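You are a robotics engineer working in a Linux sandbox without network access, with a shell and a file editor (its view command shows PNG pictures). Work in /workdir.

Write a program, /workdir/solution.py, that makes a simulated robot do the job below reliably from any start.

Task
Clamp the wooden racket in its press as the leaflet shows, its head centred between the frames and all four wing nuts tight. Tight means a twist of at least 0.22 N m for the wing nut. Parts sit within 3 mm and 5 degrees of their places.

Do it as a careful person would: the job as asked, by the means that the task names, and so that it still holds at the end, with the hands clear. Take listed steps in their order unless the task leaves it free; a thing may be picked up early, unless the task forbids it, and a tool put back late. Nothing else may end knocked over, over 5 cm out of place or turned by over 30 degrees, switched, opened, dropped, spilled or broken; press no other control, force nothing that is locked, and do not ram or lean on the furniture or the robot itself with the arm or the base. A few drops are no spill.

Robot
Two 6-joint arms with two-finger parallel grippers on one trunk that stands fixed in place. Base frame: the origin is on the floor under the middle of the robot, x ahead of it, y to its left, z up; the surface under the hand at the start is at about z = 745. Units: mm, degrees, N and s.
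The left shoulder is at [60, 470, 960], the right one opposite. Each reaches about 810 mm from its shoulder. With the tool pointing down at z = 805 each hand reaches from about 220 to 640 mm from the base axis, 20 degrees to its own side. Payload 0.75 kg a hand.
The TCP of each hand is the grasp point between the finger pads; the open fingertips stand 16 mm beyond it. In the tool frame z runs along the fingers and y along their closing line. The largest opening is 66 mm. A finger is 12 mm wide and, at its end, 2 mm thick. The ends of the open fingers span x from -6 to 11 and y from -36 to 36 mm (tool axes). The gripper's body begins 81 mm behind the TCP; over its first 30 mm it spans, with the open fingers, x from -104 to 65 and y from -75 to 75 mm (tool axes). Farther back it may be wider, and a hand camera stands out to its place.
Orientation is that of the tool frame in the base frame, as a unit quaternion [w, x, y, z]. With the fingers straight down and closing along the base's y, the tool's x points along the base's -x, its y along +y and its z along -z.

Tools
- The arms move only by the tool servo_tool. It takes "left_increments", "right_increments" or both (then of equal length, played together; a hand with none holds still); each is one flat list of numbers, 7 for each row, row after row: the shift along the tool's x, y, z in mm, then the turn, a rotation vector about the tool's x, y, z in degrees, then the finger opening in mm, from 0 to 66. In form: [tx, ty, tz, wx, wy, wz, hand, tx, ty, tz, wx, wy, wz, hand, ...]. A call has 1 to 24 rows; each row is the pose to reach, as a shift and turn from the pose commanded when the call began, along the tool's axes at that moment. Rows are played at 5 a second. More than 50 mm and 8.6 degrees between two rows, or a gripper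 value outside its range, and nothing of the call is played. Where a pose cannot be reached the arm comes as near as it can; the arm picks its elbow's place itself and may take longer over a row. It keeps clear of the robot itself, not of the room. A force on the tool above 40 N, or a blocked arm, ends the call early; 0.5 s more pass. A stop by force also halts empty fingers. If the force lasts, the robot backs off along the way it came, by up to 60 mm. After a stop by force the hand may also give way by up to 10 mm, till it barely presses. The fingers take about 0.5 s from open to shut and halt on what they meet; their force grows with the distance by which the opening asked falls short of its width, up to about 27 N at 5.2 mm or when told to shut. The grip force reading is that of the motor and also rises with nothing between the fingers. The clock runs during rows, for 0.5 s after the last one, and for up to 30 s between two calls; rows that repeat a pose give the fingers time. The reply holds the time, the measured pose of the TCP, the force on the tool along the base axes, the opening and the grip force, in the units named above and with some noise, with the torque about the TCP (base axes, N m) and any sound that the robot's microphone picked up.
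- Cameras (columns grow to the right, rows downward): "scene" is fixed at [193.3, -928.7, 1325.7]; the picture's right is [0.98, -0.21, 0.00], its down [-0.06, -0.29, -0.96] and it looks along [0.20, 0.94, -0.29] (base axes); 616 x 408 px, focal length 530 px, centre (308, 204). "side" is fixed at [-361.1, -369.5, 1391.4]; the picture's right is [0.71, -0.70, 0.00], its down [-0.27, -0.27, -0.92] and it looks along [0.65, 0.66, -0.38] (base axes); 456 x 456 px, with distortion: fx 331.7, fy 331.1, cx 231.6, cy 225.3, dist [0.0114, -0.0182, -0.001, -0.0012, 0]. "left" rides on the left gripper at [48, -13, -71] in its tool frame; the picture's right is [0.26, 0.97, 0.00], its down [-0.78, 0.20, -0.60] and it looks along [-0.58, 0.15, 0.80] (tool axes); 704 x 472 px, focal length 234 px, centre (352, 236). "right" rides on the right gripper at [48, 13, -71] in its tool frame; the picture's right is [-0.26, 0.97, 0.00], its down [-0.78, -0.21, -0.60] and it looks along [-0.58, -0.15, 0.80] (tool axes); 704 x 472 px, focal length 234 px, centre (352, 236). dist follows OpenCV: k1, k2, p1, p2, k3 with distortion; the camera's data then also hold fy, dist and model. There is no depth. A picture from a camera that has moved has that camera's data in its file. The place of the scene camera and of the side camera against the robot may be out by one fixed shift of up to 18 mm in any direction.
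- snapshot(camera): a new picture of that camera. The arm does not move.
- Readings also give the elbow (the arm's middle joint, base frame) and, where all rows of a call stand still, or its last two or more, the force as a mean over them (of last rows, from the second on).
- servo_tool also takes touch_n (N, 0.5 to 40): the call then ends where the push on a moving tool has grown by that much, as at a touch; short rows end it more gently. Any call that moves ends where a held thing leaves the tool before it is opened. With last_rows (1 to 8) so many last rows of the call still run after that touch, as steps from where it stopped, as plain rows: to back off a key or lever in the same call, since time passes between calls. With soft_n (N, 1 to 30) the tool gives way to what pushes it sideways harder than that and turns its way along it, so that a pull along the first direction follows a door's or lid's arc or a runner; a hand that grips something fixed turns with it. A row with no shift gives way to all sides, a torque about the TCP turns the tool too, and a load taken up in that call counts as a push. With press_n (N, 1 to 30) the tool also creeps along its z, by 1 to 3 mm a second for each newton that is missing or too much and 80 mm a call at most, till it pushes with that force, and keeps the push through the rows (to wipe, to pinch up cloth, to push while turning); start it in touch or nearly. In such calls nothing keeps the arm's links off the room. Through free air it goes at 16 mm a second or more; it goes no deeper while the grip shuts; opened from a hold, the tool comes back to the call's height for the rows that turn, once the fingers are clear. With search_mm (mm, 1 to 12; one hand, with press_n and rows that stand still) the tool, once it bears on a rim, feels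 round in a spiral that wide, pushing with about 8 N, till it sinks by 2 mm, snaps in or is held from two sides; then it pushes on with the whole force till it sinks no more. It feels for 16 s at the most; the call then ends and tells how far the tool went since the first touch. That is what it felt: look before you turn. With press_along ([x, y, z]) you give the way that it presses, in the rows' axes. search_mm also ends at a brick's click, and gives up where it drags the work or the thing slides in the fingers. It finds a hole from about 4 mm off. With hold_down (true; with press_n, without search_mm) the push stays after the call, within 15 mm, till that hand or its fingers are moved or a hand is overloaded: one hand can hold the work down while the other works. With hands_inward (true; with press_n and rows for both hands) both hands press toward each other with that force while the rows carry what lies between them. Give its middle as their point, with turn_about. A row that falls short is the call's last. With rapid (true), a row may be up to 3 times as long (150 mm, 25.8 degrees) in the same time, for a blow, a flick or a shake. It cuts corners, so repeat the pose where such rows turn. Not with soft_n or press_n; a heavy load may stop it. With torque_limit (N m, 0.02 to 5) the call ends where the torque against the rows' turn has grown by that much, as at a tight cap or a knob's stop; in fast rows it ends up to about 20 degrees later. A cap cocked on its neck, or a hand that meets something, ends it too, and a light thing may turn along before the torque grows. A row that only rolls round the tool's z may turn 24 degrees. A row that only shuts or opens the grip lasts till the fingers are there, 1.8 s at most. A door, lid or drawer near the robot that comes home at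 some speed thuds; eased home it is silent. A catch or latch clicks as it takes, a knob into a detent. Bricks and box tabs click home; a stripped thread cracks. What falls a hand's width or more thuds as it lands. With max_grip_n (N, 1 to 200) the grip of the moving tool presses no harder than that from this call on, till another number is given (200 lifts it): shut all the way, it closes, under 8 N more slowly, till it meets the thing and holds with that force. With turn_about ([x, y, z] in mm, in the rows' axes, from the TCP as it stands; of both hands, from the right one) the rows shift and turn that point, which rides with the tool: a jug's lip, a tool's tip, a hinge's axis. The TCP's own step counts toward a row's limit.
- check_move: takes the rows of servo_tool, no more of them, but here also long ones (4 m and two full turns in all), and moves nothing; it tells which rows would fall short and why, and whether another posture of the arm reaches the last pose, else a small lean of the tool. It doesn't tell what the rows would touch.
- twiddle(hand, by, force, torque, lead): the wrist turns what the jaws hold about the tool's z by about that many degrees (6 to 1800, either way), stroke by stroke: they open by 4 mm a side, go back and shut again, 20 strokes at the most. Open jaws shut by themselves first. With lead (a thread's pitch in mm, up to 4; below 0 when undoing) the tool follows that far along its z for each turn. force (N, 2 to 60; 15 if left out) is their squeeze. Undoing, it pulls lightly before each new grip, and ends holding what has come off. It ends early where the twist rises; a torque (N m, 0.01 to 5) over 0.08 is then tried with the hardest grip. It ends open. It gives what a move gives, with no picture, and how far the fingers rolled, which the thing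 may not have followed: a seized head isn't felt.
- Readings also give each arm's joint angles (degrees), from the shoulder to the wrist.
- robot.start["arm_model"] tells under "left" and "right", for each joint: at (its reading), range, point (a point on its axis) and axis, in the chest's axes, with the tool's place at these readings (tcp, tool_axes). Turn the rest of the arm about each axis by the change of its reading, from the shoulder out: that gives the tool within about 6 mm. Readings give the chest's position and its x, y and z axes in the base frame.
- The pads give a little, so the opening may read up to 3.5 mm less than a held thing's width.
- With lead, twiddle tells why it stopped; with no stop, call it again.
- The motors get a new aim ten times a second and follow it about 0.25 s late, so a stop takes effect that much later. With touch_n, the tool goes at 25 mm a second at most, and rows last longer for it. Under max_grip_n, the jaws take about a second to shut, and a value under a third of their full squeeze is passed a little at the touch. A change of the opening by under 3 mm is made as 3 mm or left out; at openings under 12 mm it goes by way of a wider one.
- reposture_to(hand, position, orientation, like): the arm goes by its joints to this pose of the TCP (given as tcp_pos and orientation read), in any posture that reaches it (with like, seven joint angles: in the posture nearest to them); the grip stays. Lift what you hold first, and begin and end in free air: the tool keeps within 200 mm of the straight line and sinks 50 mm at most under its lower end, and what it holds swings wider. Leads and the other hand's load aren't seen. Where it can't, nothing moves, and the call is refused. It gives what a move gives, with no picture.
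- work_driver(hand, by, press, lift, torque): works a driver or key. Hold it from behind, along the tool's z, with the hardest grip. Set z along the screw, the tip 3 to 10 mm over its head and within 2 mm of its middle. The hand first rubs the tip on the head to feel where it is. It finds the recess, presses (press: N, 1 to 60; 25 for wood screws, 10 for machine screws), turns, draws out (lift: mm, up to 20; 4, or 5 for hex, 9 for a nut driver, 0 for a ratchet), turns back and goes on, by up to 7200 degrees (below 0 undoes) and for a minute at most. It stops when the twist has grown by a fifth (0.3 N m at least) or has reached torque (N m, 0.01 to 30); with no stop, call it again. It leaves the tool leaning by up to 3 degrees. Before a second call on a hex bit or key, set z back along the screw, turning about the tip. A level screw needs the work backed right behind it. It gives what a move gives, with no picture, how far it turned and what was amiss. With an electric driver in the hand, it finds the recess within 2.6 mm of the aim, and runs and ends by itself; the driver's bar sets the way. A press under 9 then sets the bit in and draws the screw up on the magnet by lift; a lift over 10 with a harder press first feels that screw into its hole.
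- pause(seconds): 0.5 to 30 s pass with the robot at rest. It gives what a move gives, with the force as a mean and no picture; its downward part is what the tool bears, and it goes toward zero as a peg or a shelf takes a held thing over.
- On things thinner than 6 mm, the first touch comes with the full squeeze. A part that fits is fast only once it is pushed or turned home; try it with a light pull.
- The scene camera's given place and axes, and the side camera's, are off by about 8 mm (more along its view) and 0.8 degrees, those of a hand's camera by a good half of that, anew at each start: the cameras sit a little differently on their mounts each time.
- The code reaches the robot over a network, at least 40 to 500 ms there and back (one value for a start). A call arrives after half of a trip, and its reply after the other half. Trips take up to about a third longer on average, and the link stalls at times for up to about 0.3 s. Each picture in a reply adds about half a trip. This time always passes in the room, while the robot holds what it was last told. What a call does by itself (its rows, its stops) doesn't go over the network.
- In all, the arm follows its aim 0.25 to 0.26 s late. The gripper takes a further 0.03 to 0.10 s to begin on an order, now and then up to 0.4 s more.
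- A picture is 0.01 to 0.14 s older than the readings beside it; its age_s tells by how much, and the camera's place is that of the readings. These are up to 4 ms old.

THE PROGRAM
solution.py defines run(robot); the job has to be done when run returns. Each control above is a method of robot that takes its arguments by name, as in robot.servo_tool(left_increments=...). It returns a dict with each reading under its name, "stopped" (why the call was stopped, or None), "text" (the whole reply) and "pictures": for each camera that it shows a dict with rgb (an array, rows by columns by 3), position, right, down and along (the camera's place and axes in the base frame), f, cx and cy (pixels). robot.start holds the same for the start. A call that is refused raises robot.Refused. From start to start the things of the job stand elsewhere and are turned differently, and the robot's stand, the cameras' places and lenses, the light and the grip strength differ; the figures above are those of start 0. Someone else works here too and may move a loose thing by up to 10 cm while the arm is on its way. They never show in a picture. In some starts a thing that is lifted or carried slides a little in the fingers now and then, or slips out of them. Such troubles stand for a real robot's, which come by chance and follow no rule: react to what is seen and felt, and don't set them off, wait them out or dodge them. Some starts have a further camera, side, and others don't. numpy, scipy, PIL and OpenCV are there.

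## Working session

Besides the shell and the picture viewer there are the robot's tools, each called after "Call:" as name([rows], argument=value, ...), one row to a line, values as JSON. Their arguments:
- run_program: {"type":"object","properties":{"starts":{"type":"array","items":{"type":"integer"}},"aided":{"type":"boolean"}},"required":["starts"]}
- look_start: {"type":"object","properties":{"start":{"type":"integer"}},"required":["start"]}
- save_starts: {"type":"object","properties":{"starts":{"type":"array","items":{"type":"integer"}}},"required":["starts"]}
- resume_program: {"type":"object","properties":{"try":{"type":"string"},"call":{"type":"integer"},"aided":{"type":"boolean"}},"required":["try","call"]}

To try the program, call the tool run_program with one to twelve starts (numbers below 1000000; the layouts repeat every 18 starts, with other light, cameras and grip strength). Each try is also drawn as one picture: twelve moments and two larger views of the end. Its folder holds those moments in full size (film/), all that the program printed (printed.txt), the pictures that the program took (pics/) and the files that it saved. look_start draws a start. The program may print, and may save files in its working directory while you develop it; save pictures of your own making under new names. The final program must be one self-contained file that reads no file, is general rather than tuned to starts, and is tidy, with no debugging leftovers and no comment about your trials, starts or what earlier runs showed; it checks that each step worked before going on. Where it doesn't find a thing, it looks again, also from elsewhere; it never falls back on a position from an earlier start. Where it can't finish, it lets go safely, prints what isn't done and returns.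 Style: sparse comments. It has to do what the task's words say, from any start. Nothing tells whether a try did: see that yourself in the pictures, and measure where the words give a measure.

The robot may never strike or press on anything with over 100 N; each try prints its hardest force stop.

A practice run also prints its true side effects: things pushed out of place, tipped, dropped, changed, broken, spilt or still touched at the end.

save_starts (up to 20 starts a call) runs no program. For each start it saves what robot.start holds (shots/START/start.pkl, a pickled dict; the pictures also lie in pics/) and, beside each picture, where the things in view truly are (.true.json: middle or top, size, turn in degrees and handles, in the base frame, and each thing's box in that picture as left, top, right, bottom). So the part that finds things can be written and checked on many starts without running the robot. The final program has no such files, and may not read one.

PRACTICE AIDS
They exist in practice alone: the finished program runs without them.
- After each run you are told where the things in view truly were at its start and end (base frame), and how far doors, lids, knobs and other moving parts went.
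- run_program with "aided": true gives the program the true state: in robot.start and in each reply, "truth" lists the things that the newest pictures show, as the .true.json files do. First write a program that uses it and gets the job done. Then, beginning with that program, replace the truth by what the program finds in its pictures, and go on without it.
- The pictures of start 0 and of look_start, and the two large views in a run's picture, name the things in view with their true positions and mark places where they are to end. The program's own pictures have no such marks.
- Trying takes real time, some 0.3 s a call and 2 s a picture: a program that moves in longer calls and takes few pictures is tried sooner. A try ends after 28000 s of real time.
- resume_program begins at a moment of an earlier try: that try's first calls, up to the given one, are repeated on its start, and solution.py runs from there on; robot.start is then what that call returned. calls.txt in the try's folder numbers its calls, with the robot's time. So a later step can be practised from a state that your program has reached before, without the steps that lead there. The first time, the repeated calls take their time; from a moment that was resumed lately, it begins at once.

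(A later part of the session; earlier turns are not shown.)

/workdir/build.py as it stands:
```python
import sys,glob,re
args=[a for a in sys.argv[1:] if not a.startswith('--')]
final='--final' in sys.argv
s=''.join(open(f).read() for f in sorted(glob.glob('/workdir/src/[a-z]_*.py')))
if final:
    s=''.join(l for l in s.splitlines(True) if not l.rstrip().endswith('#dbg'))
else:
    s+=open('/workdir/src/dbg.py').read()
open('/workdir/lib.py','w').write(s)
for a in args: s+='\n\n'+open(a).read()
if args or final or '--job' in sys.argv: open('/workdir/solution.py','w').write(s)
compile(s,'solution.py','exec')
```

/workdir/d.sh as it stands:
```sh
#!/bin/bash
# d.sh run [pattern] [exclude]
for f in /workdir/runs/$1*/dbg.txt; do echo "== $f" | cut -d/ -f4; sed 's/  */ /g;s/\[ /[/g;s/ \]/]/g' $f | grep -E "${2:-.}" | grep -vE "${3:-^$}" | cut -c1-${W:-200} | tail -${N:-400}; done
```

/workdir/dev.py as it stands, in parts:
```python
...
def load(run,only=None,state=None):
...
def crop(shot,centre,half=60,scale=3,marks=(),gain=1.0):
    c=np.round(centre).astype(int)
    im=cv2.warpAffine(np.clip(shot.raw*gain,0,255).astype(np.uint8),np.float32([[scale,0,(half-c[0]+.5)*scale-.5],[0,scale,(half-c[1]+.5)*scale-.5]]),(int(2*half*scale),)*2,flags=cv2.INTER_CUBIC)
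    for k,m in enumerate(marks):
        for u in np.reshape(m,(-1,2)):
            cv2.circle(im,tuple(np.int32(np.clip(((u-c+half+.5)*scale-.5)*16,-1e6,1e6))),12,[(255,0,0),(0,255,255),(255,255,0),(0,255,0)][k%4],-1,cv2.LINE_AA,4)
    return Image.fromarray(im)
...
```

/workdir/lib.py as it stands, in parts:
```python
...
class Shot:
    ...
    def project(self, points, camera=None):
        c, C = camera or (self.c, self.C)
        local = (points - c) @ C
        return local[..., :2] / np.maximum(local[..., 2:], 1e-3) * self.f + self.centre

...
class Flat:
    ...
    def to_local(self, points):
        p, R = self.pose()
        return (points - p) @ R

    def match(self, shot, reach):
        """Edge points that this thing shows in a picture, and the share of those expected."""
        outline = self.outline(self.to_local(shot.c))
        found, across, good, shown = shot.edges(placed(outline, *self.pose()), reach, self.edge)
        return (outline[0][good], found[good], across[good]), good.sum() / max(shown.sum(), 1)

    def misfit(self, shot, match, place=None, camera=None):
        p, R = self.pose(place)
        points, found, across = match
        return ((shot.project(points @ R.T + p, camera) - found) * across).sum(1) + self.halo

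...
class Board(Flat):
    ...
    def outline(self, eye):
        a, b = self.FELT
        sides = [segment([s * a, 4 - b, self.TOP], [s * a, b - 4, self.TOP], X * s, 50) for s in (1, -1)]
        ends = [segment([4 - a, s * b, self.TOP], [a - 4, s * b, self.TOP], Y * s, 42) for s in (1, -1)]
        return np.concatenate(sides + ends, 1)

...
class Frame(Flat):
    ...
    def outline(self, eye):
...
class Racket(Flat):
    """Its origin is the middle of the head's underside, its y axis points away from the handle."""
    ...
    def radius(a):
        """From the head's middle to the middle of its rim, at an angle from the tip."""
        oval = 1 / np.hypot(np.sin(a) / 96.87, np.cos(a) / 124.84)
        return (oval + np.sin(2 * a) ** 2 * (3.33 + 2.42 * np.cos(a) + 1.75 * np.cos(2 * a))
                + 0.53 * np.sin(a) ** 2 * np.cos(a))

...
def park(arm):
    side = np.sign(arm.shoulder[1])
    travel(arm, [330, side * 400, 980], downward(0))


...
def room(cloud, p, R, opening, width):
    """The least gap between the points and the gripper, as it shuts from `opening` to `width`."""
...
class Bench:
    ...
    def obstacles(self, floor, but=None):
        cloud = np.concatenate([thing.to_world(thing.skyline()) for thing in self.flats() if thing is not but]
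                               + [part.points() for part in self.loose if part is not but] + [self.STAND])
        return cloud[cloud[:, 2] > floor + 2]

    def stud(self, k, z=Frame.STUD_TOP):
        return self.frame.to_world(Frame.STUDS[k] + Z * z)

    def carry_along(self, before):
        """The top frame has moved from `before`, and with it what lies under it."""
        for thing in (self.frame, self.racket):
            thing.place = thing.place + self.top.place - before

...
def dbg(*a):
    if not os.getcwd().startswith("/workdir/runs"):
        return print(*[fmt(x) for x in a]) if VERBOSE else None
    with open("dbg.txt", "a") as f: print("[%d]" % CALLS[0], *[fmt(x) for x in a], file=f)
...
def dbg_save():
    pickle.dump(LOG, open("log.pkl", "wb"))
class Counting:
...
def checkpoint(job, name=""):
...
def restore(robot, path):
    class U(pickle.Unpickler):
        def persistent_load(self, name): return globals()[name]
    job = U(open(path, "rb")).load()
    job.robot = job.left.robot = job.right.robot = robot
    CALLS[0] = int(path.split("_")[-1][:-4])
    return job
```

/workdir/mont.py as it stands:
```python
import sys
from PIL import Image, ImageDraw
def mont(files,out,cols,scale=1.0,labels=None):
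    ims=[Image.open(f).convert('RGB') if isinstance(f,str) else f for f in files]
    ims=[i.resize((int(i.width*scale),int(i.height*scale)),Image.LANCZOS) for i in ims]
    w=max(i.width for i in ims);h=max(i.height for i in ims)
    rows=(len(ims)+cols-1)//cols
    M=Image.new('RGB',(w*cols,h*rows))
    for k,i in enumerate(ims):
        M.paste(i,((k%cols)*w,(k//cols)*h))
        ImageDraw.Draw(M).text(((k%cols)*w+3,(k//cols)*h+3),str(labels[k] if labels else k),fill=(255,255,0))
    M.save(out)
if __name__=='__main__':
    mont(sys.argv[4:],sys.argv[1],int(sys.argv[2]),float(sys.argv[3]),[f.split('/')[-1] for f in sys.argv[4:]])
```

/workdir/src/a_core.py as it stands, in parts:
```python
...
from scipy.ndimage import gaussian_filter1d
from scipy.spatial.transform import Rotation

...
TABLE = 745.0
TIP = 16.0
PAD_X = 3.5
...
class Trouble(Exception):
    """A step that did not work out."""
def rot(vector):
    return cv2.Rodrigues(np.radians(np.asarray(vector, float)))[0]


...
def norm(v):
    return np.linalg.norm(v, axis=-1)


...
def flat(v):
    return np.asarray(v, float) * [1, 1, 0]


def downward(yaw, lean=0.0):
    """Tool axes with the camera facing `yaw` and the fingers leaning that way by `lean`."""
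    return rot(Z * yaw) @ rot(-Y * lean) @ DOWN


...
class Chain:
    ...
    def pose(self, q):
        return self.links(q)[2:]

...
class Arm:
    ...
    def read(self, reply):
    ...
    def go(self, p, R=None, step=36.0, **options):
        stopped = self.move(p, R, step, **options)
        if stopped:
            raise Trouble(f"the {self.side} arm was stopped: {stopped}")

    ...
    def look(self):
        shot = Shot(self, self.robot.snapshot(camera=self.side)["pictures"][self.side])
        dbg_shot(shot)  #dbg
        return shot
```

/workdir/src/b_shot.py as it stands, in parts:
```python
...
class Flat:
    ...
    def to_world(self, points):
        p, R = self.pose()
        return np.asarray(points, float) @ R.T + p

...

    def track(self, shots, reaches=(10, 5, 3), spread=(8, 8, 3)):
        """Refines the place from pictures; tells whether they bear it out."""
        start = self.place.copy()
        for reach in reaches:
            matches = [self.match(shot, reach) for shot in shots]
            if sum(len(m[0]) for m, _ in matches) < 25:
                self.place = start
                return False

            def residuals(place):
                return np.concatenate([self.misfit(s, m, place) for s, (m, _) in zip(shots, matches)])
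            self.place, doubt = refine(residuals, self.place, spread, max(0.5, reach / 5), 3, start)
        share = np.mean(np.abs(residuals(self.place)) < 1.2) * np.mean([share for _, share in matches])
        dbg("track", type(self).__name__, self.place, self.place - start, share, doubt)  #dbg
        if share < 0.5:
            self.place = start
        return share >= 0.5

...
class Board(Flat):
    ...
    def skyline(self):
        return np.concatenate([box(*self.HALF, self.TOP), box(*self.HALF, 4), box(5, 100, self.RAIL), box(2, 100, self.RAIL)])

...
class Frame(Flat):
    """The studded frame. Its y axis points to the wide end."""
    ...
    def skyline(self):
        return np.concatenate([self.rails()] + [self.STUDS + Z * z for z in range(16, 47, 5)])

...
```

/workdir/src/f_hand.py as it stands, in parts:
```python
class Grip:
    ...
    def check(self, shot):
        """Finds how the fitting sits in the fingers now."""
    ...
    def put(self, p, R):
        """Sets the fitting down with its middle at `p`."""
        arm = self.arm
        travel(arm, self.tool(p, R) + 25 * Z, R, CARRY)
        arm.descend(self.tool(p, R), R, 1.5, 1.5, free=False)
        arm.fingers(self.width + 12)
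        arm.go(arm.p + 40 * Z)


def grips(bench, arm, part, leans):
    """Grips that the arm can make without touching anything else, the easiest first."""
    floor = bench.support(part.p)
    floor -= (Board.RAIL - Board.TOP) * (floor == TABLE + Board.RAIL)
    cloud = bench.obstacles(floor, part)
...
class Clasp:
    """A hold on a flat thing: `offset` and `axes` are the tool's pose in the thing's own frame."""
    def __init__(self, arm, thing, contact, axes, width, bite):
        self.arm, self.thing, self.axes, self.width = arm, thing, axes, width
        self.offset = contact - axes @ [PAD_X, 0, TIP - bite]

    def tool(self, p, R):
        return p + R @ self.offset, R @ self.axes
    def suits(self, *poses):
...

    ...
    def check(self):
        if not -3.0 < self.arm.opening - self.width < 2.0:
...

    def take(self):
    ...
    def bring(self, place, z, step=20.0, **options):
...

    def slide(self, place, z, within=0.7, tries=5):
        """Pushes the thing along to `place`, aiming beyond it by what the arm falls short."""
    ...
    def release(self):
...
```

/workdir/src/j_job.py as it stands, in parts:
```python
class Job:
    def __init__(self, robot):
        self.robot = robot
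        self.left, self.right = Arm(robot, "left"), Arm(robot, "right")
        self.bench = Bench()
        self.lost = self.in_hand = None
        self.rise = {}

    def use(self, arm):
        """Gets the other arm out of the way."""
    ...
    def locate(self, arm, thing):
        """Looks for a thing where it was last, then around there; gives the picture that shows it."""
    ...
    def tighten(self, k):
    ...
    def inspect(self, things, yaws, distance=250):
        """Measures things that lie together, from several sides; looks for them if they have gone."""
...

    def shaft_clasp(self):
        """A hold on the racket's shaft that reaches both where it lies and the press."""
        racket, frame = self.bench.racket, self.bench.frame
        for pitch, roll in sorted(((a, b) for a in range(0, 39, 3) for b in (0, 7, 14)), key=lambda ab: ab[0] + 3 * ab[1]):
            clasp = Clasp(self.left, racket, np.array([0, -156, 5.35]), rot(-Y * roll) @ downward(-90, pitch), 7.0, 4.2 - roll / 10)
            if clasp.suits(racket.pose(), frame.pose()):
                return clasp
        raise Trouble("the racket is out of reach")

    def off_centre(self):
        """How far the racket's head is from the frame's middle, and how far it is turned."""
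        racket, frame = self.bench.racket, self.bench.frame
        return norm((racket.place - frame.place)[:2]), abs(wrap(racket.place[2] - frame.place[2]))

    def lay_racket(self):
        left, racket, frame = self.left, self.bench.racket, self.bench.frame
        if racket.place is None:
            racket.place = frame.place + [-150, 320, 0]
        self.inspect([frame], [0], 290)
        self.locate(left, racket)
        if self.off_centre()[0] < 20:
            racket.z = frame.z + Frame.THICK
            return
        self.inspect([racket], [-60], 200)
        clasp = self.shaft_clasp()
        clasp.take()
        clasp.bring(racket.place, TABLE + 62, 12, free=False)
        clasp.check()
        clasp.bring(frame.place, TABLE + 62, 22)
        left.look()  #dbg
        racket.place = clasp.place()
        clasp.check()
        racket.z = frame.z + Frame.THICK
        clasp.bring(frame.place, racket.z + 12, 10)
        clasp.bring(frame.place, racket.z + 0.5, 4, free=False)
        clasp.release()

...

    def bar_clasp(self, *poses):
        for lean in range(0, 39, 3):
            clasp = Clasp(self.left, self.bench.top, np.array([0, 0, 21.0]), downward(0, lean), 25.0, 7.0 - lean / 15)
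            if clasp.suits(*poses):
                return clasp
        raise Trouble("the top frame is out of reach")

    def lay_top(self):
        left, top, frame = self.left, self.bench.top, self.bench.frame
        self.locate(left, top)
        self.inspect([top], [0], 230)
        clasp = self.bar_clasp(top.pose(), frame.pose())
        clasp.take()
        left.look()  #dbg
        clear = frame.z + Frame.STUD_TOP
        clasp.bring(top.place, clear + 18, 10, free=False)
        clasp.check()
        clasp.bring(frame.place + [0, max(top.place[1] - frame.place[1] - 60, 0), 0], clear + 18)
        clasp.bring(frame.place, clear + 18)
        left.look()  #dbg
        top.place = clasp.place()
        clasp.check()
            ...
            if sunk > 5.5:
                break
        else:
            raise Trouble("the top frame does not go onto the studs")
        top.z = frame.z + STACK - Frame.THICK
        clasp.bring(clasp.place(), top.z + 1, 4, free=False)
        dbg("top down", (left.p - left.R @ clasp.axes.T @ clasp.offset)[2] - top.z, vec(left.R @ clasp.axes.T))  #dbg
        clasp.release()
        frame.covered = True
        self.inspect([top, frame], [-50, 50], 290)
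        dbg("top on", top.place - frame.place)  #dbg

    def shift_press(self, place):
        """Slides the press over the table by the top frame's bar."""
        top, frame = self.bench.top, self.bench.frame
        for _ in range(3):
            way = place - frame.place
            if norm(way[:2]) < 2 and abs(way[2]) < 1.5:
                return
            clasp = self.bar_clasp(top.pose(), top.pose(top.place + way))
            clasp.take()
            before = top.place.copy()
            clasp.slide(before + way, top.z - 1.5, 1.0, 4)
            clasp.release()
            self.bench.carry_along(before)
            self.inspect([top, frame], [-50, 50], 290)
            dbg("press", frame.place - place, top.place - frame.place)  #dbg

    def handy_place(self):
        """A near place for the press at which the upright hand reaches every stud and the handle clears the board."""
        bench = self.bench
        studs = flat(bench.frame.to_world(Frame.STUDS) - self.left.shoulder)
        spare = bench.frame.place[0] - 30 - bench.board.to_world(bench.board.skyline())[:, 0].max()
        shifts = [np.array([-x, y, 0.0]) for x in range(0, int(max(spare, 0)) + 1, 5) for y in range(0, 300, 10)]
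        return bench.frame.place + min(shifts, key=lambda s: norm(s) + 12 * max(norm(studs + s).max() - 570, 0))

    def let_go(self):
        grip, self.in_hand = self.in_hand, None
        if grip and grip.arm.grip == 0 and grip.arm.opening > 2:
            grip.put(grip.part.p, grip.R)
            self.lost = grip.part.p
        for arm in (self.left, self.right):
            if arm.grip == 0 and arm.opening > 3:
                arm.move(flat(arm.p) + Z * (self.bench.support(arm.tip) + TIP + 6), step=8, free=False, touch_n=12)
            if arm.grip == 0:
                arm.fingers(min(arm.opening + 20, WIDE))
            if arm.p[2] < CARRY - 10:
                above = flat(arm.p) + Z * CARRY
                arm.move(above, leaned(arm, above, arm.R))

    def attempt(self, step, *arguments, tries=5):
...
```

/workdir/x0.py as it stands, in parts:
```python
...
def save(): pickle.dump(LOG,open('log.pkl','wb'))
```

```bash
cd /workdir && python3 - <<'EOF'
import re
p='src/j_job.py'; s=open(p).read()
a=s.index('    def shaft_clasp(self):'); b=s.index('    def off_centre(self):')
s=s[:a]+'''    def measure_press(self):
        """Measures the top frame and, beside and between its rails, what lies under it."""
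        bench, before = self.bench, self.bench.top.place.copy()
        shots = self.inspect([bench.top], [-50, 50], 290)
        if norm(bench.top.place - before) > 3:
            bench.carry_along(before)
            shots = shots if norm(bench.top.place - before) < 15 else self.inspect([bench.top], [-50, 50], 290)
        seen = [thing.track(shots, (7, 4, 3), (4, 4, 1), 0.3) for thing in (bench.frame, bench.racket)]
        dbg("REL", bench.frame.place, bench.top.place - bench.frame.place, bench.racket.place - bench.frame.place, seen)  #dbg
        return all(seen)

    def shaft_clasp(self, holds):
        """The best hold on the shaft, and the place in the frame that it reaches, for (distance, short, cost) options."""
        racket, frame = self.bench.racket, self.bench.frame
        options = [(cost + pitch + 3 * roll, distance, short, pitch, roll)
                   for distance, short, cost in holds for pitch in range(0, 37, 3) for roll in (0, 7, 14)]
        for _, distance, short, pitch, roll in sorted(options):
            axes = rot(-Y * roll) @ downward(-90, pitch)
            clasp = Clasp(self.left, racket, np.array([0, -distance, 5.35]), axes, 7.0, 4.2 + (distance > 180) * 0.8 - roll / 10)
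            place = np.r_[frame.to_world(Y * short)[:2], frame.place[2]]
            if clasp.suits(racket.pose(), frame.pose(place)):
                dbg("shaft", distance, short, pitch, roll)  #dbg
                return clasp, place
        return None, None

'''+s[b:]
a=s.index('    def lay_racket(self):'); b=s.index('    def bar_clasp(self')
s=s[:a]+'''    def shifts(self):
        """Ways to slide the frame to the left and nearer, on which the racket's handle clears the board."""
        bench = self.bench
        spare = bench.frame.place[0] - 30 - bench.board.to_world(bench.board.skyline())[:, 0].max()
        return [np.array([-x, y, 0.0]) for x in range(0, int(np.clip(spare, 0, 150)) + 1, 5) for y in range(0, 300, 10)]

    def draw_near(self):
        """Slides the open frame toward the left arm, as far as its neighbours leave room."""
        left, frame = self.left, self.bench.frame
        self.locate(left, self.bench.top)
        others, rails = cKDTree(flat(self.bench.obstacles(TABLE, frame))), flat(frame.to_world(frame.rails()))
        free = [shift for shift in self.shifts() if min(others.query(rails + shift * t)[0].min() for t in (0.3, 0.6, 1)) > 10]
        shift = min(free, key=lambda shift: norm(frame.to_world(-200 * Y) + shift - left.shoulder), default=0 * X)
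        for lean in range(0, 31, 6):
            clasp = Clasp(left, frame, np.array([0, 118, 5.0]), downward(0, lean), 30.0, 3.0 - lean / 15)
            if clasp.suits(frame.pose(), frame.pose(frame.place + shift)):
                clasp.take()
                clasp.slide(frame.place + shift, frame.z, 2.0, 3)
                clasp.release()
                self.slid += shift
                break
        self.inspect([frame], [-40, 40], 290)

    def lay_racket(self):
        left, racket, frame = self.left, self.bench.racket, self.bench.frame
        if racket.place is None:
            racket.place = frame.place + [-150, 320, 0]
        self.inspect([frame], [0], 290)
        self.locate(left, racket)
        if self.off_centre()[0] < 30:
            racket.z = frame.z + Frame.THICK
            return
        racket.z = TABLE
        self.inspect([racket], [-60], 200)
        holds = [(distance, short, 220 - distance + 0.8 * short) for distance in (220, 210, 200) for short in (0, 20)]
        clasp, place = self.shaft_clasp(holds)
        if clasp is None:
            self.draw_near()
            self.inspect([racket], [-60], 200)
            clasp, place = self.shaft_clasp(holds + [(190, 24, 60)])
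        if clasp is None:
            raise Trouble("the racket is out of reach")
        self.in_hand = clasp
        clasp.take()
        clasp.bring(racket.place, clasp.clear, 12, free=False)
        clasp.check()
        clasp.bring(place, clasp.clear, 22)
        left.look()  #dbg
        clasp.check()
        racket.z = frame.z + Frame.THICK
        clasp.bring(place, racket.z + 12, 10)
        clasp.bring(place, racket.z + 0.5, 4, free=False)
        clasp.release()

    def centre_racket(self, within=1.0):
        racket, frame = self.bench.racket, self.bench.frame
        for round_ in range(7):
            reckoned = racket.place.copy()
            if frame.covered:
                self.measure_press()
            else:
                self.inspect([racket, frame], [-70, 70])
            bias = np.clip(racket.place - reckoned, -3, 3)
            off, turned = self.off_centre()
            dbg("racket", racket.place - frame.place, bias)  #dbg
            if off < within + 0.12 * round_ and turned < 1.5 * within:
                return
            clasp, place = self.shaft_clasp([(156, 0, 0)])
            if off > 35 or clasp is None:
                raise Trouble("the racket is not in the frame")
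            clasp.take()
            clasp.slide(place - bias * [1, 1, 0], racket.z + 1.5)
            clasp.release()
        raise Trouble("the racket's head is not centred")

    def fit_racket(self):
        self.lay_racket()
        self.centre_racket()

'''+s[b:]
s=s.replace('''        clasp = self.bar_clasp(top.pose(), frame.pose())
        clasp.take()
''','''        self.in_hand = clasp = self.bar_clasp(top.pose(), frame.pose())
        clasp.take()
''')
s=s.replace('''        frame.covered = True
        self.inspect([top, frame], [-50, 50], 290)
        dbg("top on", top.place - frame.place)  #dbg
''','''        frame.covered, self.bench.racket.cover = True, top
        self.measure_press()
''')
s=s.replace('''        left, top, frame = self.left, self.bench.top, self.bench.frame
        self.locate(left, top)
''','''        left, top, frame = self.left, self.bench.top, self.bench.frame
        self.inspect([frame], [0], 290)
        self.locate(left, top)
''')
a=s.index('    def shift_press(self'); b=s.index('    def let_go(self')
s=s[:a]+'''    def shift_press(self, place):
        """Slides the press over the table by the top frame's bar."""
        top, frame = self.bench.top, self.bench.frame
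        for _ in range(3):
            way = place - frame.place
            if norm(way[:2]) < 3 and abs(way[2]) < 2:
                return
            clasp = self.bar_clasp(top.pose(), top.pose(top.place + way))
            clasp.take()
            before = top.place.copy()
            clasp.slide(before + way, top.z - 1.5, 1.0, 4)
            clasp.release()
            self.bench.carry_along(before)
            self.slid += top.place - before
            self.measure_press()

    def bring_in_reach(self):
        """Slides the press, if need be, to where the upright hand reaches every stud."""
        frame = self.bench.frame
        studs = flat(frame.to_world(Frame.STUDS) - self.left.shoulder)
        if norm(studs).max() > 578:
            self.shift_press(frame.place + min(self.shifts(), key=lambda s: norm(s) + 12 * max(norm(studs + s).max() - 570, 0)))

    def slide_back(self):
        self.measure_press()
        if norm(self.slid) > 20:
            self.shift_press(self.bench.frame.place - self.slid)

'''+s[b:]
s=s.replace('''        if grip and grip.arm.grip == 0 and grip.arm.opening > 2:
            grip.put(grip.part.p, grip.R)
            self.lost = grip.part.p
''','''        if grip and grip.arm.grip == 0 and grip.arm.opening > 2:
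            self.lost = grip.put_back()
''')
s=s.replace("        self.rise = {}\n","        self.rise = {}\n        self.slid = np.zeros(3)\n")
open(p,'w').write(s)

p='src/f_hand.py'; s=open(p).read()
s=s.replace('''        arm.go(arm.p + 40 * Z)

''','''        arm.go(arm.p + 40 * Z)

    def put_back(self):
        self.put(self.part.p, self.R)
        return self.part.p

''',1)
s=s.replace('''        self.offset = contact - axes @ [PAD_X, 0, TIP - bite]
''','''        self.offset = contact - axes @ [PAD_X, 0, TIP - bite]
        self.origin, self.clear = (thing.place, thing.z), TABLE + 72
''')
s+='''
    def put_back(self):
        place, self.thing.z = self.origin
        self.bring(self.place(), self.clear, 10, free=False)
        self.bring(place, self.clear)
        self.bring(place, self.thing.z + 1, 8, free=False)
        self.release()
'''
open(p,'w').write(s)
p='src/b_shot.py'; s=open(p).read()
s=s.replace("spread=(8, 8, 3)):","spread=(8, 8, 3), least=0.5):").replace("if share < 0.5:","if share < least:").replace("return share >= 0.5","return share >= least")
open(p,'w').write(s)
p='src/a_core.py'; s=open(p).read()
s=s.replace("from scipy.spatial.transform","from scipy.spatial import cKDTree\nfrom scipy.spatial.transform")
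open(p,'w').write(s)
EOF
cat > e5.py <<'EOF'
def run(robot):
    robot=Counting(robot)
    job=restore(robot,'/workdir/runs/025_start4/state_858.pkl'); L=job.left; b=job.bench; job.in_hand=None
    try:
        job.slid=np.array([-25.,70,0])
        job.measure_press()
        for k in (2,3):
            job.attempt(job.start_nut,k,tries=3); checkpoint(job,'nut')
        job.measure_press()
        for k in (0,3,1,2,0,3,1,2):
            job.tighten(k); dbg('DONE',k)
        checkpoint(job,'tight')
        job.slide_back(); park(L)
    except Exception:
        dbg(traceback.format_exc()); checkpoint(job,'fail')
    finally: dbg_save()
EOF
python3 build.py e5.py
```

```text
(no output)
```

Call:
resume_program(try="025_start4", call=858)

```text
start 4: the program ran to its end; ended at 2469 s after 581 calls; force stops 0; side effects: none; picture: runs/027_start4/film.png
truly, at the start (base frame, mm): studded press frame middle [481.0, 209.0, 768.0], turned -91.0 degrees; wooden racket middle [333.0, 327.0, 756.0], turned -91.0 degrees; top press frame middle [632.0, 547.0, 759.0], turned -114.0 degrees; black spacer middle [284.0, -79.0, 759.0], turned 46.0 degrees; steel washer middle [326.0, -61.0, 763.0], turned 90.0 degrees; black spacer middle [428.0, -219.0, 755.0], turned -98.0 degrees; steel washer middle [326.0, -117.0, 763.0], turned 90.0 degrees; black spacer middle [427.0, -114.0, 754.0], turned -79.0 degrees; steel washer middle [326.0, -173.0, 763.0], turned 90.0 degrees; black spacer middle [278.0, -117.0, 759.0], turned 7.0 degrees; steel washer middle [326.0, -229.0, 763.0], turned 90.0 degrees; wing nut middle [369.0, -57.0, 761.0], turned -101.0 degrees; wing nut middle [384.0, -117.0, 764.0], turned -180.0 degrees; wing nut middle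 [384.0, -173.0, 764.0], turned -180.0 degrees; wing nut middle [384.0, -229.0, 764.0], turned -180.0 degrees; fittings board middle [326.0, -145.0, 753.0], turned -90.0 degrees
truly, at the end (base frame, mm): studded press frame middle [485.0, 214.0, 768.0], turned -93.0 degrees; wooden racket middle [478.0, 6.0, 760.0], turned -92.0 degrees; top press frame middle [485.0, 214.0, 780.0], turned -93.0 degrees; steel washer middle [588.0, 328.0, 777.0], turned 157.0 degrees; steel washer middle [393.0, 337.0, 777.0], turned 115.0 degrees; steel washer middle [555.0, 92.0, 777.0], turned 125.0 degrees; steel washer middle [402.0, 101.0, 777.0], turned 115.0 degrees; wing nut middle [402.0, 100.0, 789.0], turned -126.0 degrees; wing nut middle [588.0, 327.0, 788.0], turned 105.0 degrees; wing nut middle [393.0, 337.0, 788.0], turned 168.0 degrees; wing nut middle [556.0, 92.0, 789.0], turned -163.0 degrees; red scrap tray middle [491.0, -475.0, 759.0], turned -90.0 degrees; fittings board middle [326.0, -145.0, 753.0], turned -90.0 degrees
```

```bash
cd /workdir; ./d.sh 027 'REL|CHECK|TROUBLE|Trouble|onto|restage|staged|first|TEXT|slide' | cut -c1-150; sed 's/  */ /g' runs/027*/dbg.txt | grep -E 'wind|DONE' | awk '{ if ($2=="wind") printf "%d:%s/%d ", $3,$4,$5; else print "\n" $0}'
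```

```text
027_start4
[862] REL [457.37 279.44 -2.26] [-0.12 1.06 -0.15] [1. -1.41 0.45] (True True)
[874] TROUBLE start_nut the wing nut is not in the fingers
[887] restage wing nut [260. 15. 755.8] [0. 0. 7.39]
[895] staged [-0.37 0.33 -0.8] 0.00 0.77
[919] onto wing nut 2 0 [0.06 0.59 1.59] [-0.53 1.11 -5.72]
[921] first stroke 0.02 [-2.35 -0.45 -6.22]
[973] CHECKPOINT nut clock 1710.30 cpu 4.81
[986] restage wing nut [275. 15. 757.47] [62.75 -13.39 144.31]
[994] staged [4.65 -1.11 -2.47] 0.00 0.76
[1015] onto wing nut 3 0 [0.2 -0.17 4.2] [-1.03 0.9 -5.43]
[1017] first stroke 0.03 [0.27 1.07 -6.24]
[1065] CHECKPOINT nut clock 1878.50 cpu 8.88
[1070] REL [458.98 279.12 -1.95] [-0.39 0.55 0.07] [0.75 -1.36 0.2] (True True)
[1114] TEXT servo_tool stopped in row 12 (left hand): the torque grew by the amount asked; the commanded pose is now the measured one
[1157] TEXT servo_tool stopped in row 12 (left hand): the torque grew by the amount asked; the commanded pose is now the measured one
[1259] TEXT servo_tool stopped in row 16 (left hand): the torque grew by the amount asked; the commanded pose is now the measured one
[1381] CHECKPOINT tight clock 2356.80 cpu 14.37
[1386] REL [458.95 282.01 -3.] [0.03 0.4 -0.31] [0.97 -1.92 0.02] (True True)
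[1394] slide [-6.02 -8.19 -0.94]
[1395] slide [-6.08 -8.09 -0.83]
[1396] slide [4.42 8.8 0.2]
[1397] slide [4.38 8.76 0.2]
[1404] REL [478.71 202.38 -3.21] [0.22 1.07 -0.35] [1.36 -1.43 0.07] (True True)
[1409] slide [5.26 9.58 0.38]
[1410] slide [2.56 6.01 0.61]
[1411] slide [2.56 5.91 0.61]
[1412] slide [-3.62 -6.2 0.04]
[1419] REL [487.53 217.81 -2.76] [0.33 1.41 -0.46] [1.25 -0.99 0.01] (True True)
[1428] slide [-3.6 -5.66 -0.42]
[1429] slide [-3.6 -5.66 -0.42]
[1430] slide [-3.6 -5.72 -0.42]
[1431] slide [-3.52 -5.37 -0.42]
[1438] REL [486.32 213.53 -2.56] [0.33 1.36 -0.45] [1.23 -1.04 -0.01] (True True)
112:0.07/13 109:-0.01/13 106:0.06/13 103:0.03/13 -157:0.04/13 18:0.07/12 15:0.05/12 12:0.05/12 9:0.03/12 -157:0.10/12 25:0.07/13 22:0.09/13 19:0.04/13 16:0.11/13 -71:0.15/13 -74:0.18/13 -76:0.20/13 -79:0.22/13 -82:0.22/13 -85:0.26/13 -88:0.29/13 -91:0.29/13 -94:0.34/13 -97:0.31/13 
[1127] DONE 0
113:0.06/13 110:0.09/13 107:0.07/13 105:0.06/13 -157:0.15/13 35:0.15/13 32:0.09/13 29:0.11/13 25:0.10/13 23:0.11/13 -75:0.13/13 -77:0.24/13 -80:0.24/13 -83:0.31/13 -86:0.28/13 -89:0.31/13 -92:0.29/13 -95:0.35/13 -98:0.38/13 
[1169] DONE 3
111:0.02/13 108:0.04/13 105:0.03/13 102:-0.01/13 -157:0.07/13 22:0.09/13 19:0.07/13 16:0.05/13 13:0.08/13 -157:0.20/13 37:0.13/13 34:0.11/13 31:0.07/13 28:0.06/13 26:0.13/13 23:0.17/13 20:0.22/13 17:0.20/13 14:0.22/13 11:0.21/13 8:0.26/13 5:0.24/13 2:0.27/13 0:0.26/13 -2:0.29/13 -5:0.30/13 -8:0.28/13 -11:0.30/13 -14:0.32/13 -17:0.32/13 
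[1228] DONE 1
111:0.05/13 108:0.03/13 105:-0.01/13 102:0.04/13 -157:0.04/13 21:0.08/13 18:0.01/13 15:0.07/13 11:0.06/13 -119:0.22/13 -122:0.18/12 -125:0.20/12 -128:0.21/13 -131:0.22/13 -134:0.23/13 -136:0.28/13 -139:0.31/13 -142:0.28/13 -145:0.34/13 -148:0.34/13 
[1273] DONE 2
112:0.10/13 109:0.14/13 106:0.11/13 103:0.12/13 101:0.17/13 98:0.19/13 95:0.21/13 92:0.21/13 89:0.18/13 86:0.22/13 84:0.32/13 81:0.48/13 
[1301] DONE 0
99:0.14/13 96:0.10/13 92:0.10/13 90:0.11/13 87:0.16/13 84:0.14/13 81:0.15/13 78:0.15/13 75:0.19/13 72:0.16/13 69:0.16/13 66:0.23/13 64:0.40/13 64:0.72/13 
[1330] DONE 3
4:0.10/13 1:0.18/13 -1:0.13/13 -4:0.10/13 -7:0.10/13 -10:0.15/13 -12:0.25/13 -16:0.25/13 -18:0.25/13 -22:0.19/13 -24:0.22/13 -27:0.25/13 -28:0.39/13 -32:0.45/13 
[1355] DONE 1
51:0.14/13 48:0.07/13 45:0.13/13 42:0.11/13 40:0.15/13 37:0.19/13 33:0.17/13 31:0.23/13 28:0.18/13 25:0.17/13 22:0.20/13 19:0.33/13 17:0.42/13 
[1381] DONE 2
```

View /workdir/runs/027_start4/film.png

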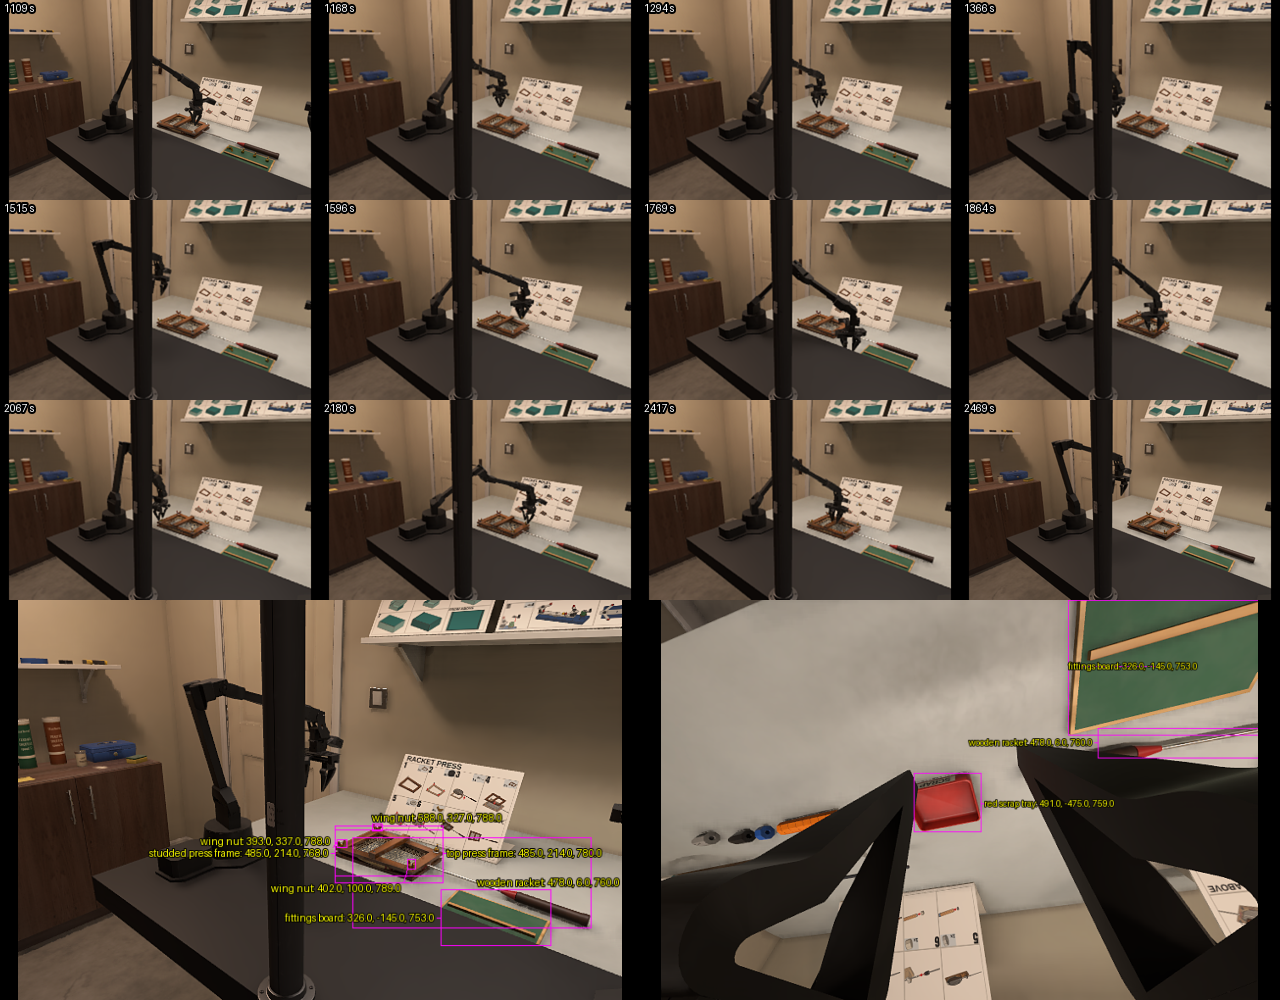

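```bash
cd /workdir && for r in 016_start4 016_start6 026; do N=9 W=120 ./d.sh $r 'track Racket|\] racket|places' ; done; ./d.sh 016_start4 'track Racket|track Frame' | head -12;  ./d.sh 016_start6 'track Racket|track Frame' | head -8; cat runs/016_start6/printed.txt | tail -3 | cut -c1-600
```

```text
016_start4
[41] places [328.75 -140.07 0.76] [329.16 -145.35 0.15] [482.28 209.68 -0.77] [634.08 548.14 -24.14]
[303] track Racket [336.98 532.76 -0.6] [0.98 0.76 -0.41] 0.92 [0.1 0.22 0.28]
[305] track Racket [335.42 531.5 -0.46] [-1.56 -1.27 0.14] 0.63 [0.12 0.17 0.32]
[323] track Racket [482.5 212.1 -0.82] [-0.52 3.95 -0.37] 0.63 [0.1 0.2 0.25]
[323] racket [-0.69 3.51 -0.26] [-0.52 3. -0.37]
[338] track Racket [482.39 205.01 -0.35] [-0.92 -0.4 0.25] 0.59 [0.11 0.19 0.26]
[338] racket [-0.98 -3.3 0.17] [-0.92 -0.4 0.25]
[352] track Racket [483.31 209.03 -0.95] [-0.51 0.39 -0.36] 0.58 [0.1 0.19 0.24]
[352] racket [0.06 0.65 -0.45] [-0.51 0.39 -0.36]
016_start6
[37] places [269.93 6.61 0.33] [264.58 -1.9 -0.81] [423.53 362.17 -0.78] [567.55 713.9 13.6]
[154] track Racket [276.96 685.55 -0.87] [0.96 5.55 -0.39] 0.87 [0.11 0.22 0.28]
[156] track Racket [276.55 684.92 -0.25] [-0.4 -0.63 0.62] 0.58 [0.16 0.18 0.38]
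[174] track Racket [420.75 364.97 0.18] [-2.71 2.45 0.5] 0.55 [0.11 0.2 0.26]
[174] racket [-4.91 2.91 -0.48] [-2.71 2.45 0.5]
[189] track Racket [427.03 359.89 0.3] [-1.05 0.1 -0.26] 0.58 [0.12 0.18 0.27]
[189] racket [1.11 -1.8 -0.4] [-1.05 0.1 -0.26]
[210] track Racket [425.56 361.42 0.7] [-1.68 -0.61 -0.02] 0.59 [0.11 0.18 0.26]
[210] racket [-0.28 -0.32 0.01] [-1.68 -0.61 -0.02]
026_start4
[301] track Racket [336.87 532.6 -0.64] [0.87 0.6 -0.46] 0.91 [0.1 0.22 0.29]
[304] track Racket [335.28 531.94 -0.58] [-1.59 -0.66 0.07] 0.67 [0.11 0.17 0.3]
[323] track Racket [338.78 531.75 -0.67] [2.16 -0.03 0.12] 0.65 [0.11 0.16 0.31]
[340] track Racket [338.12 531.75 0.17] [0.72 -1.36 0.65] 0.64 [0.11 0.18 0.3]
[357] track Racket [339.48 533.39 0.47] [0.85 0.95 0.44] 0.63 [0.11 0.19 0.31]
[374] track Racket [341.18 533.41 0.6] [1.22 0.55 0.22] 0.61 [0.11 0.19 0.32]
[391] track Racket [343.16 533.06 0.85] [1.25 -0.29 0.33] 0.61 [0.12 0.2 0.31]
[408] track Racket [343.35 533.9 0.98] [0.18 0.64 0.32] 0.67 [0.11 0.18 0.31]
016_start4
[85] track Frame [482.47 209.66 -0.96] [0.19 -0.02 -0.19] 0.95 [0.07 0.16 0.06]
[90] track Frame [482.79 209.85 -1.11] [0.32 0.19 -0.14] 0.96 [0.07 0.16 0.06]
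[95] track Frame [482.72 209.81 -1.17] [-0.07 -0.04 -0.06] 0.93 [0.07 0.16 0.06]
[100] track Frame [483.01 209.84 -1.27] [0.29 0.03 -0.1] 0.93 [0.07 0.15 0.06]
[115] track Frame [483.05 210.02 -1.35] [0.04 0.17 -0.08] 0.94 [0.07 0.15 0.06]
[126] track Frame [482.82 210.04 -1.23] [-0.23 0.03 0.12] 0.95 [0.07 0.15 0.06]
[162] track Frame [481.04 210.98 -0.91] [-1.78 0.94 0.32] 0.93 [0.12 0.15 0.08]
[169] track Frame [480.61 210.7 -1.03] [-0.42 -0.28 -0.12] 0.91 [0.14 0.09 0.08]
[210] track Frame [483.25 209.23 -1.11] [2.64 -1.47 -0.08] 0.97 [0.07 0.13 0.08]
[219] track Frame [483.4 208.71 -1.07] [0.15 -0.52 0.04] 0.97 [0.08 0.13 0.09]
[226] track Frame [483.38 208.42 -1.11] [-0.02 -0.29 -0.04] 0.96 [0.08 0.13 0.09]
016_start6
[56] track Frame [423.1 363.18 -0.94] [-0.43 1. -0.16] 0.97 [0.08 0.16 0.08]
[63] track Frame [422.55 362.86 -0.81] [-0.55 -0.32 0.13] 0.99 [0.08 0.14 0.08]
[80] track Frame [421.64 361.64 -0.73] [-0.91 -1.22 0.08] 0.97 [0.18 0.17 0.11]
[89] track Frame [421.97 361.45 -0.81] [0.33 -0.19 -0.08] 0.93 [0.19 0.17 0.11]
[105] track Frame [423.99 362.19 -0.86] [2.02 0.75 -0.05] 0.93 [0.13 0.17 0.12]
[116] track Frame [423.32 363.15 -1.01] [-0.67 0.95 -0.15] 0.92 [0.14 0.18 0.13]
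[137] track Frame [422.71 363.27 -0.69] [-0.61 0.13 0.33] 0.88 [0.08 0.18 0.08]
```

View /workdir/start0/pics/000_scene.png

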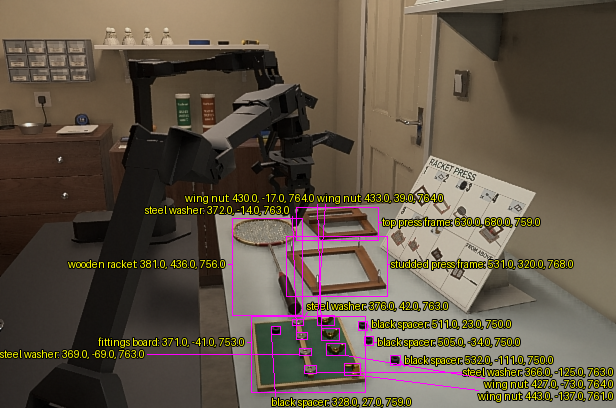

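```bash
cd /workdir && cat > an20.py <<'EOF'
from dev import *
lib.VERBOSE=True
job,shots=load('027',only=range(1432,1440))
b=job.bench; print(list(shots))
b.frame.place=np.array([486.32,213.53,-2.56]); b.top.place=b.frame.place+[.33,1.36,-.45]; b.racket.place=b.frame.place+[1.23,-1.04,0]
ims=[]
for n,s in shots.items():
    (pts,found,ac),share=b.racket.match(s,4)
    r=b.racket.misfit(s,(pts,found,ac)); a=np.degrees(np.arctan2(pts[:,0],pts[:,1])); out=norm(pts[:,:2])>Racket.radius(np.radians(a))
    print(n,b.frame.to_local(s.c),share)
    for lo,hi in ((-160,-120),(-120,-60),(-60,0),(0,60),(60,120),(120,160)):
        print('  ',lo,[(int(m.sum()),round(float(np.median(r[m])),2)) for o in (True,False) for m in [(a>lo)&(a<hi)&(out==o)] if m.any()])
    exp=s.project(b.racket.to_world(b.racket.outline(b.racket.to_local(s.c))[0]))
    ims.append(crop(s,s.project(b.frame.pose()[0]+10*Z),135,3,[exp[::3],found[::2]]))
W=Image.new('RGB',(810*len(ims),810))
for i,im in enumerate(ims): W.paste(im,(810*i,0))
W.save('v/a.png')
EOF
python3 an20.py
```

```text
[1436, 1438]
1436 [-33.58  78.33 307.12] 0.5918367346938775
   -160 []
   -120 []
   -60 [(14, -0.29), (29, -0.11)]
   0 [(12, 0.15), (1, -0.46)]
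   60 []
   120 [(2, -0.48)]
1438 [-62.73 -41.31 307.39] 0.4942528735632184
   -160 [(10, -0.02)]
   -120 []
   -60 [(5, -0.47), (27, -0.19)]
   0 []
   60 []
   120 [(1, 0.1)]
```

View /workdir/v/a.png

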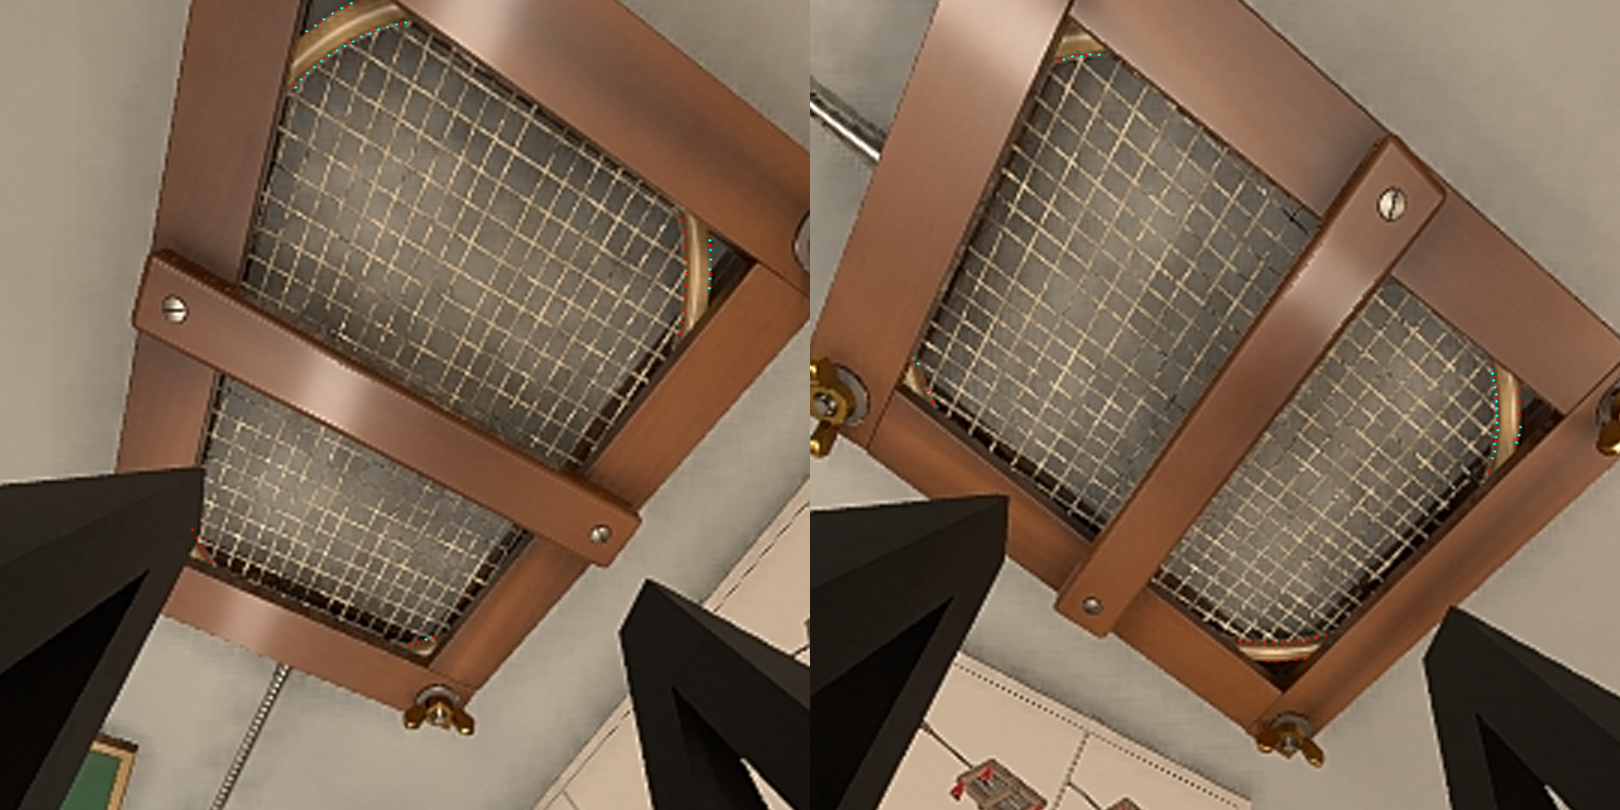

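```bash
cd /workdir && cat > an20.py <<'EOF'
from dev import *
lib.VERBOSE=True
job,shots=load('016_start4',only=range(346,353),state='/workdir/runs/016_start4/state_352.pkl')
b=job.bench; print(list(shots)); b.racket.z=755.
ims=[]
for n,s in shots.items():
    b.racket.track([s]); b.frame.track([s]); print(b.racket.place-b.frame.place)
    (pts,found,ac),share=b.racket.match(s,4)
    r=b.racket.misfit(s,(pts,found,ac)); a=np.degrees(np.arctan2(pts[:,0],pts[:,1])); out=norm(pts[:,:2])>Racket.radius(np.radians(a))
    print(n,b.frame.to_local(s.c),share)
    for lo,hi in ((-160,-120),(-120,-60),(-60,-20),(-20,20),(20,60),(60,120),(120,160)):
        print('  ',lo,[(int(m.sum()),round(float(np.median(r[m])),2)) for o in (True,False) for m in [(a>lo)&(a<hi)&(out==o)] if m.any()])
    exp=s.project(b.racket.to_world(b.racket.outline(b.racket.to_local(s.c))[0]))
    ims.append(crop(s,s.project(b.frame.pose()[0]+10*Z),160,2.5,[exp,found,b.frame.match(s,3)[0][1]]))
W=Image.new('RGB',(800*len(ims),800))
for i,im in enumerate(ims): W.paste(im,(800*i,0))
W.save('v/a.png')
EOF
python3 an20.py
```

```text
[349, 352]
track Racket [483.7  208.29  -0.5 ] [ 0.39 -0.74  0.45] 0.80 [0.15 0.2  0.32]
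track Frame [483.4  208.33  -0.5 ] [ 0.15 -0.05 -0.  ] 0.72 [0.11 0.24 0.08]
[ 0.3  -0.04  0.  ]
349 [ -2.75  68.53 257.57] 0.8209876543209876
   -160 [(2, -1.01), (4, 0.55)]
   -120 [(18, -0.52), (18, -0.06)]
   -60 [(9, -0.26), (11, -0.07)]
   -20 []
   20 [(12, -0.12), (14, -0.01)]
   60 [(19, -0.5), (18, 0.05)]
   120 [(3, -1.05), (5, 0.09)]
track Racket [483.39 209.42  -1.06] [-0.31  1.13 -0.56] 0.59 [0.12 0.39 0.39]
track Frame [483.07 208.5   -0.46] [-0.32  0.17  0.05] 0.76 [0.1  0.11 0.08]
[ 0.31  0.92 -0.6 ]
352 [-41.98 -54.26 256.31] 0.6795580110497238
   -160 [(2, -0.3)]
   -120 [(23, -0.62), (23, -0.1)]
   -60 [(9, -0.11), (15, -0.1)]
   -20 [(4, -1.02), (1, 3.58)]
   20 [(9, -0.57), (7, -0.02)]
   60 [(11, -0.65), (6, 0.69)]
   120 [(7, -1.89), (6, 1.49)]
```

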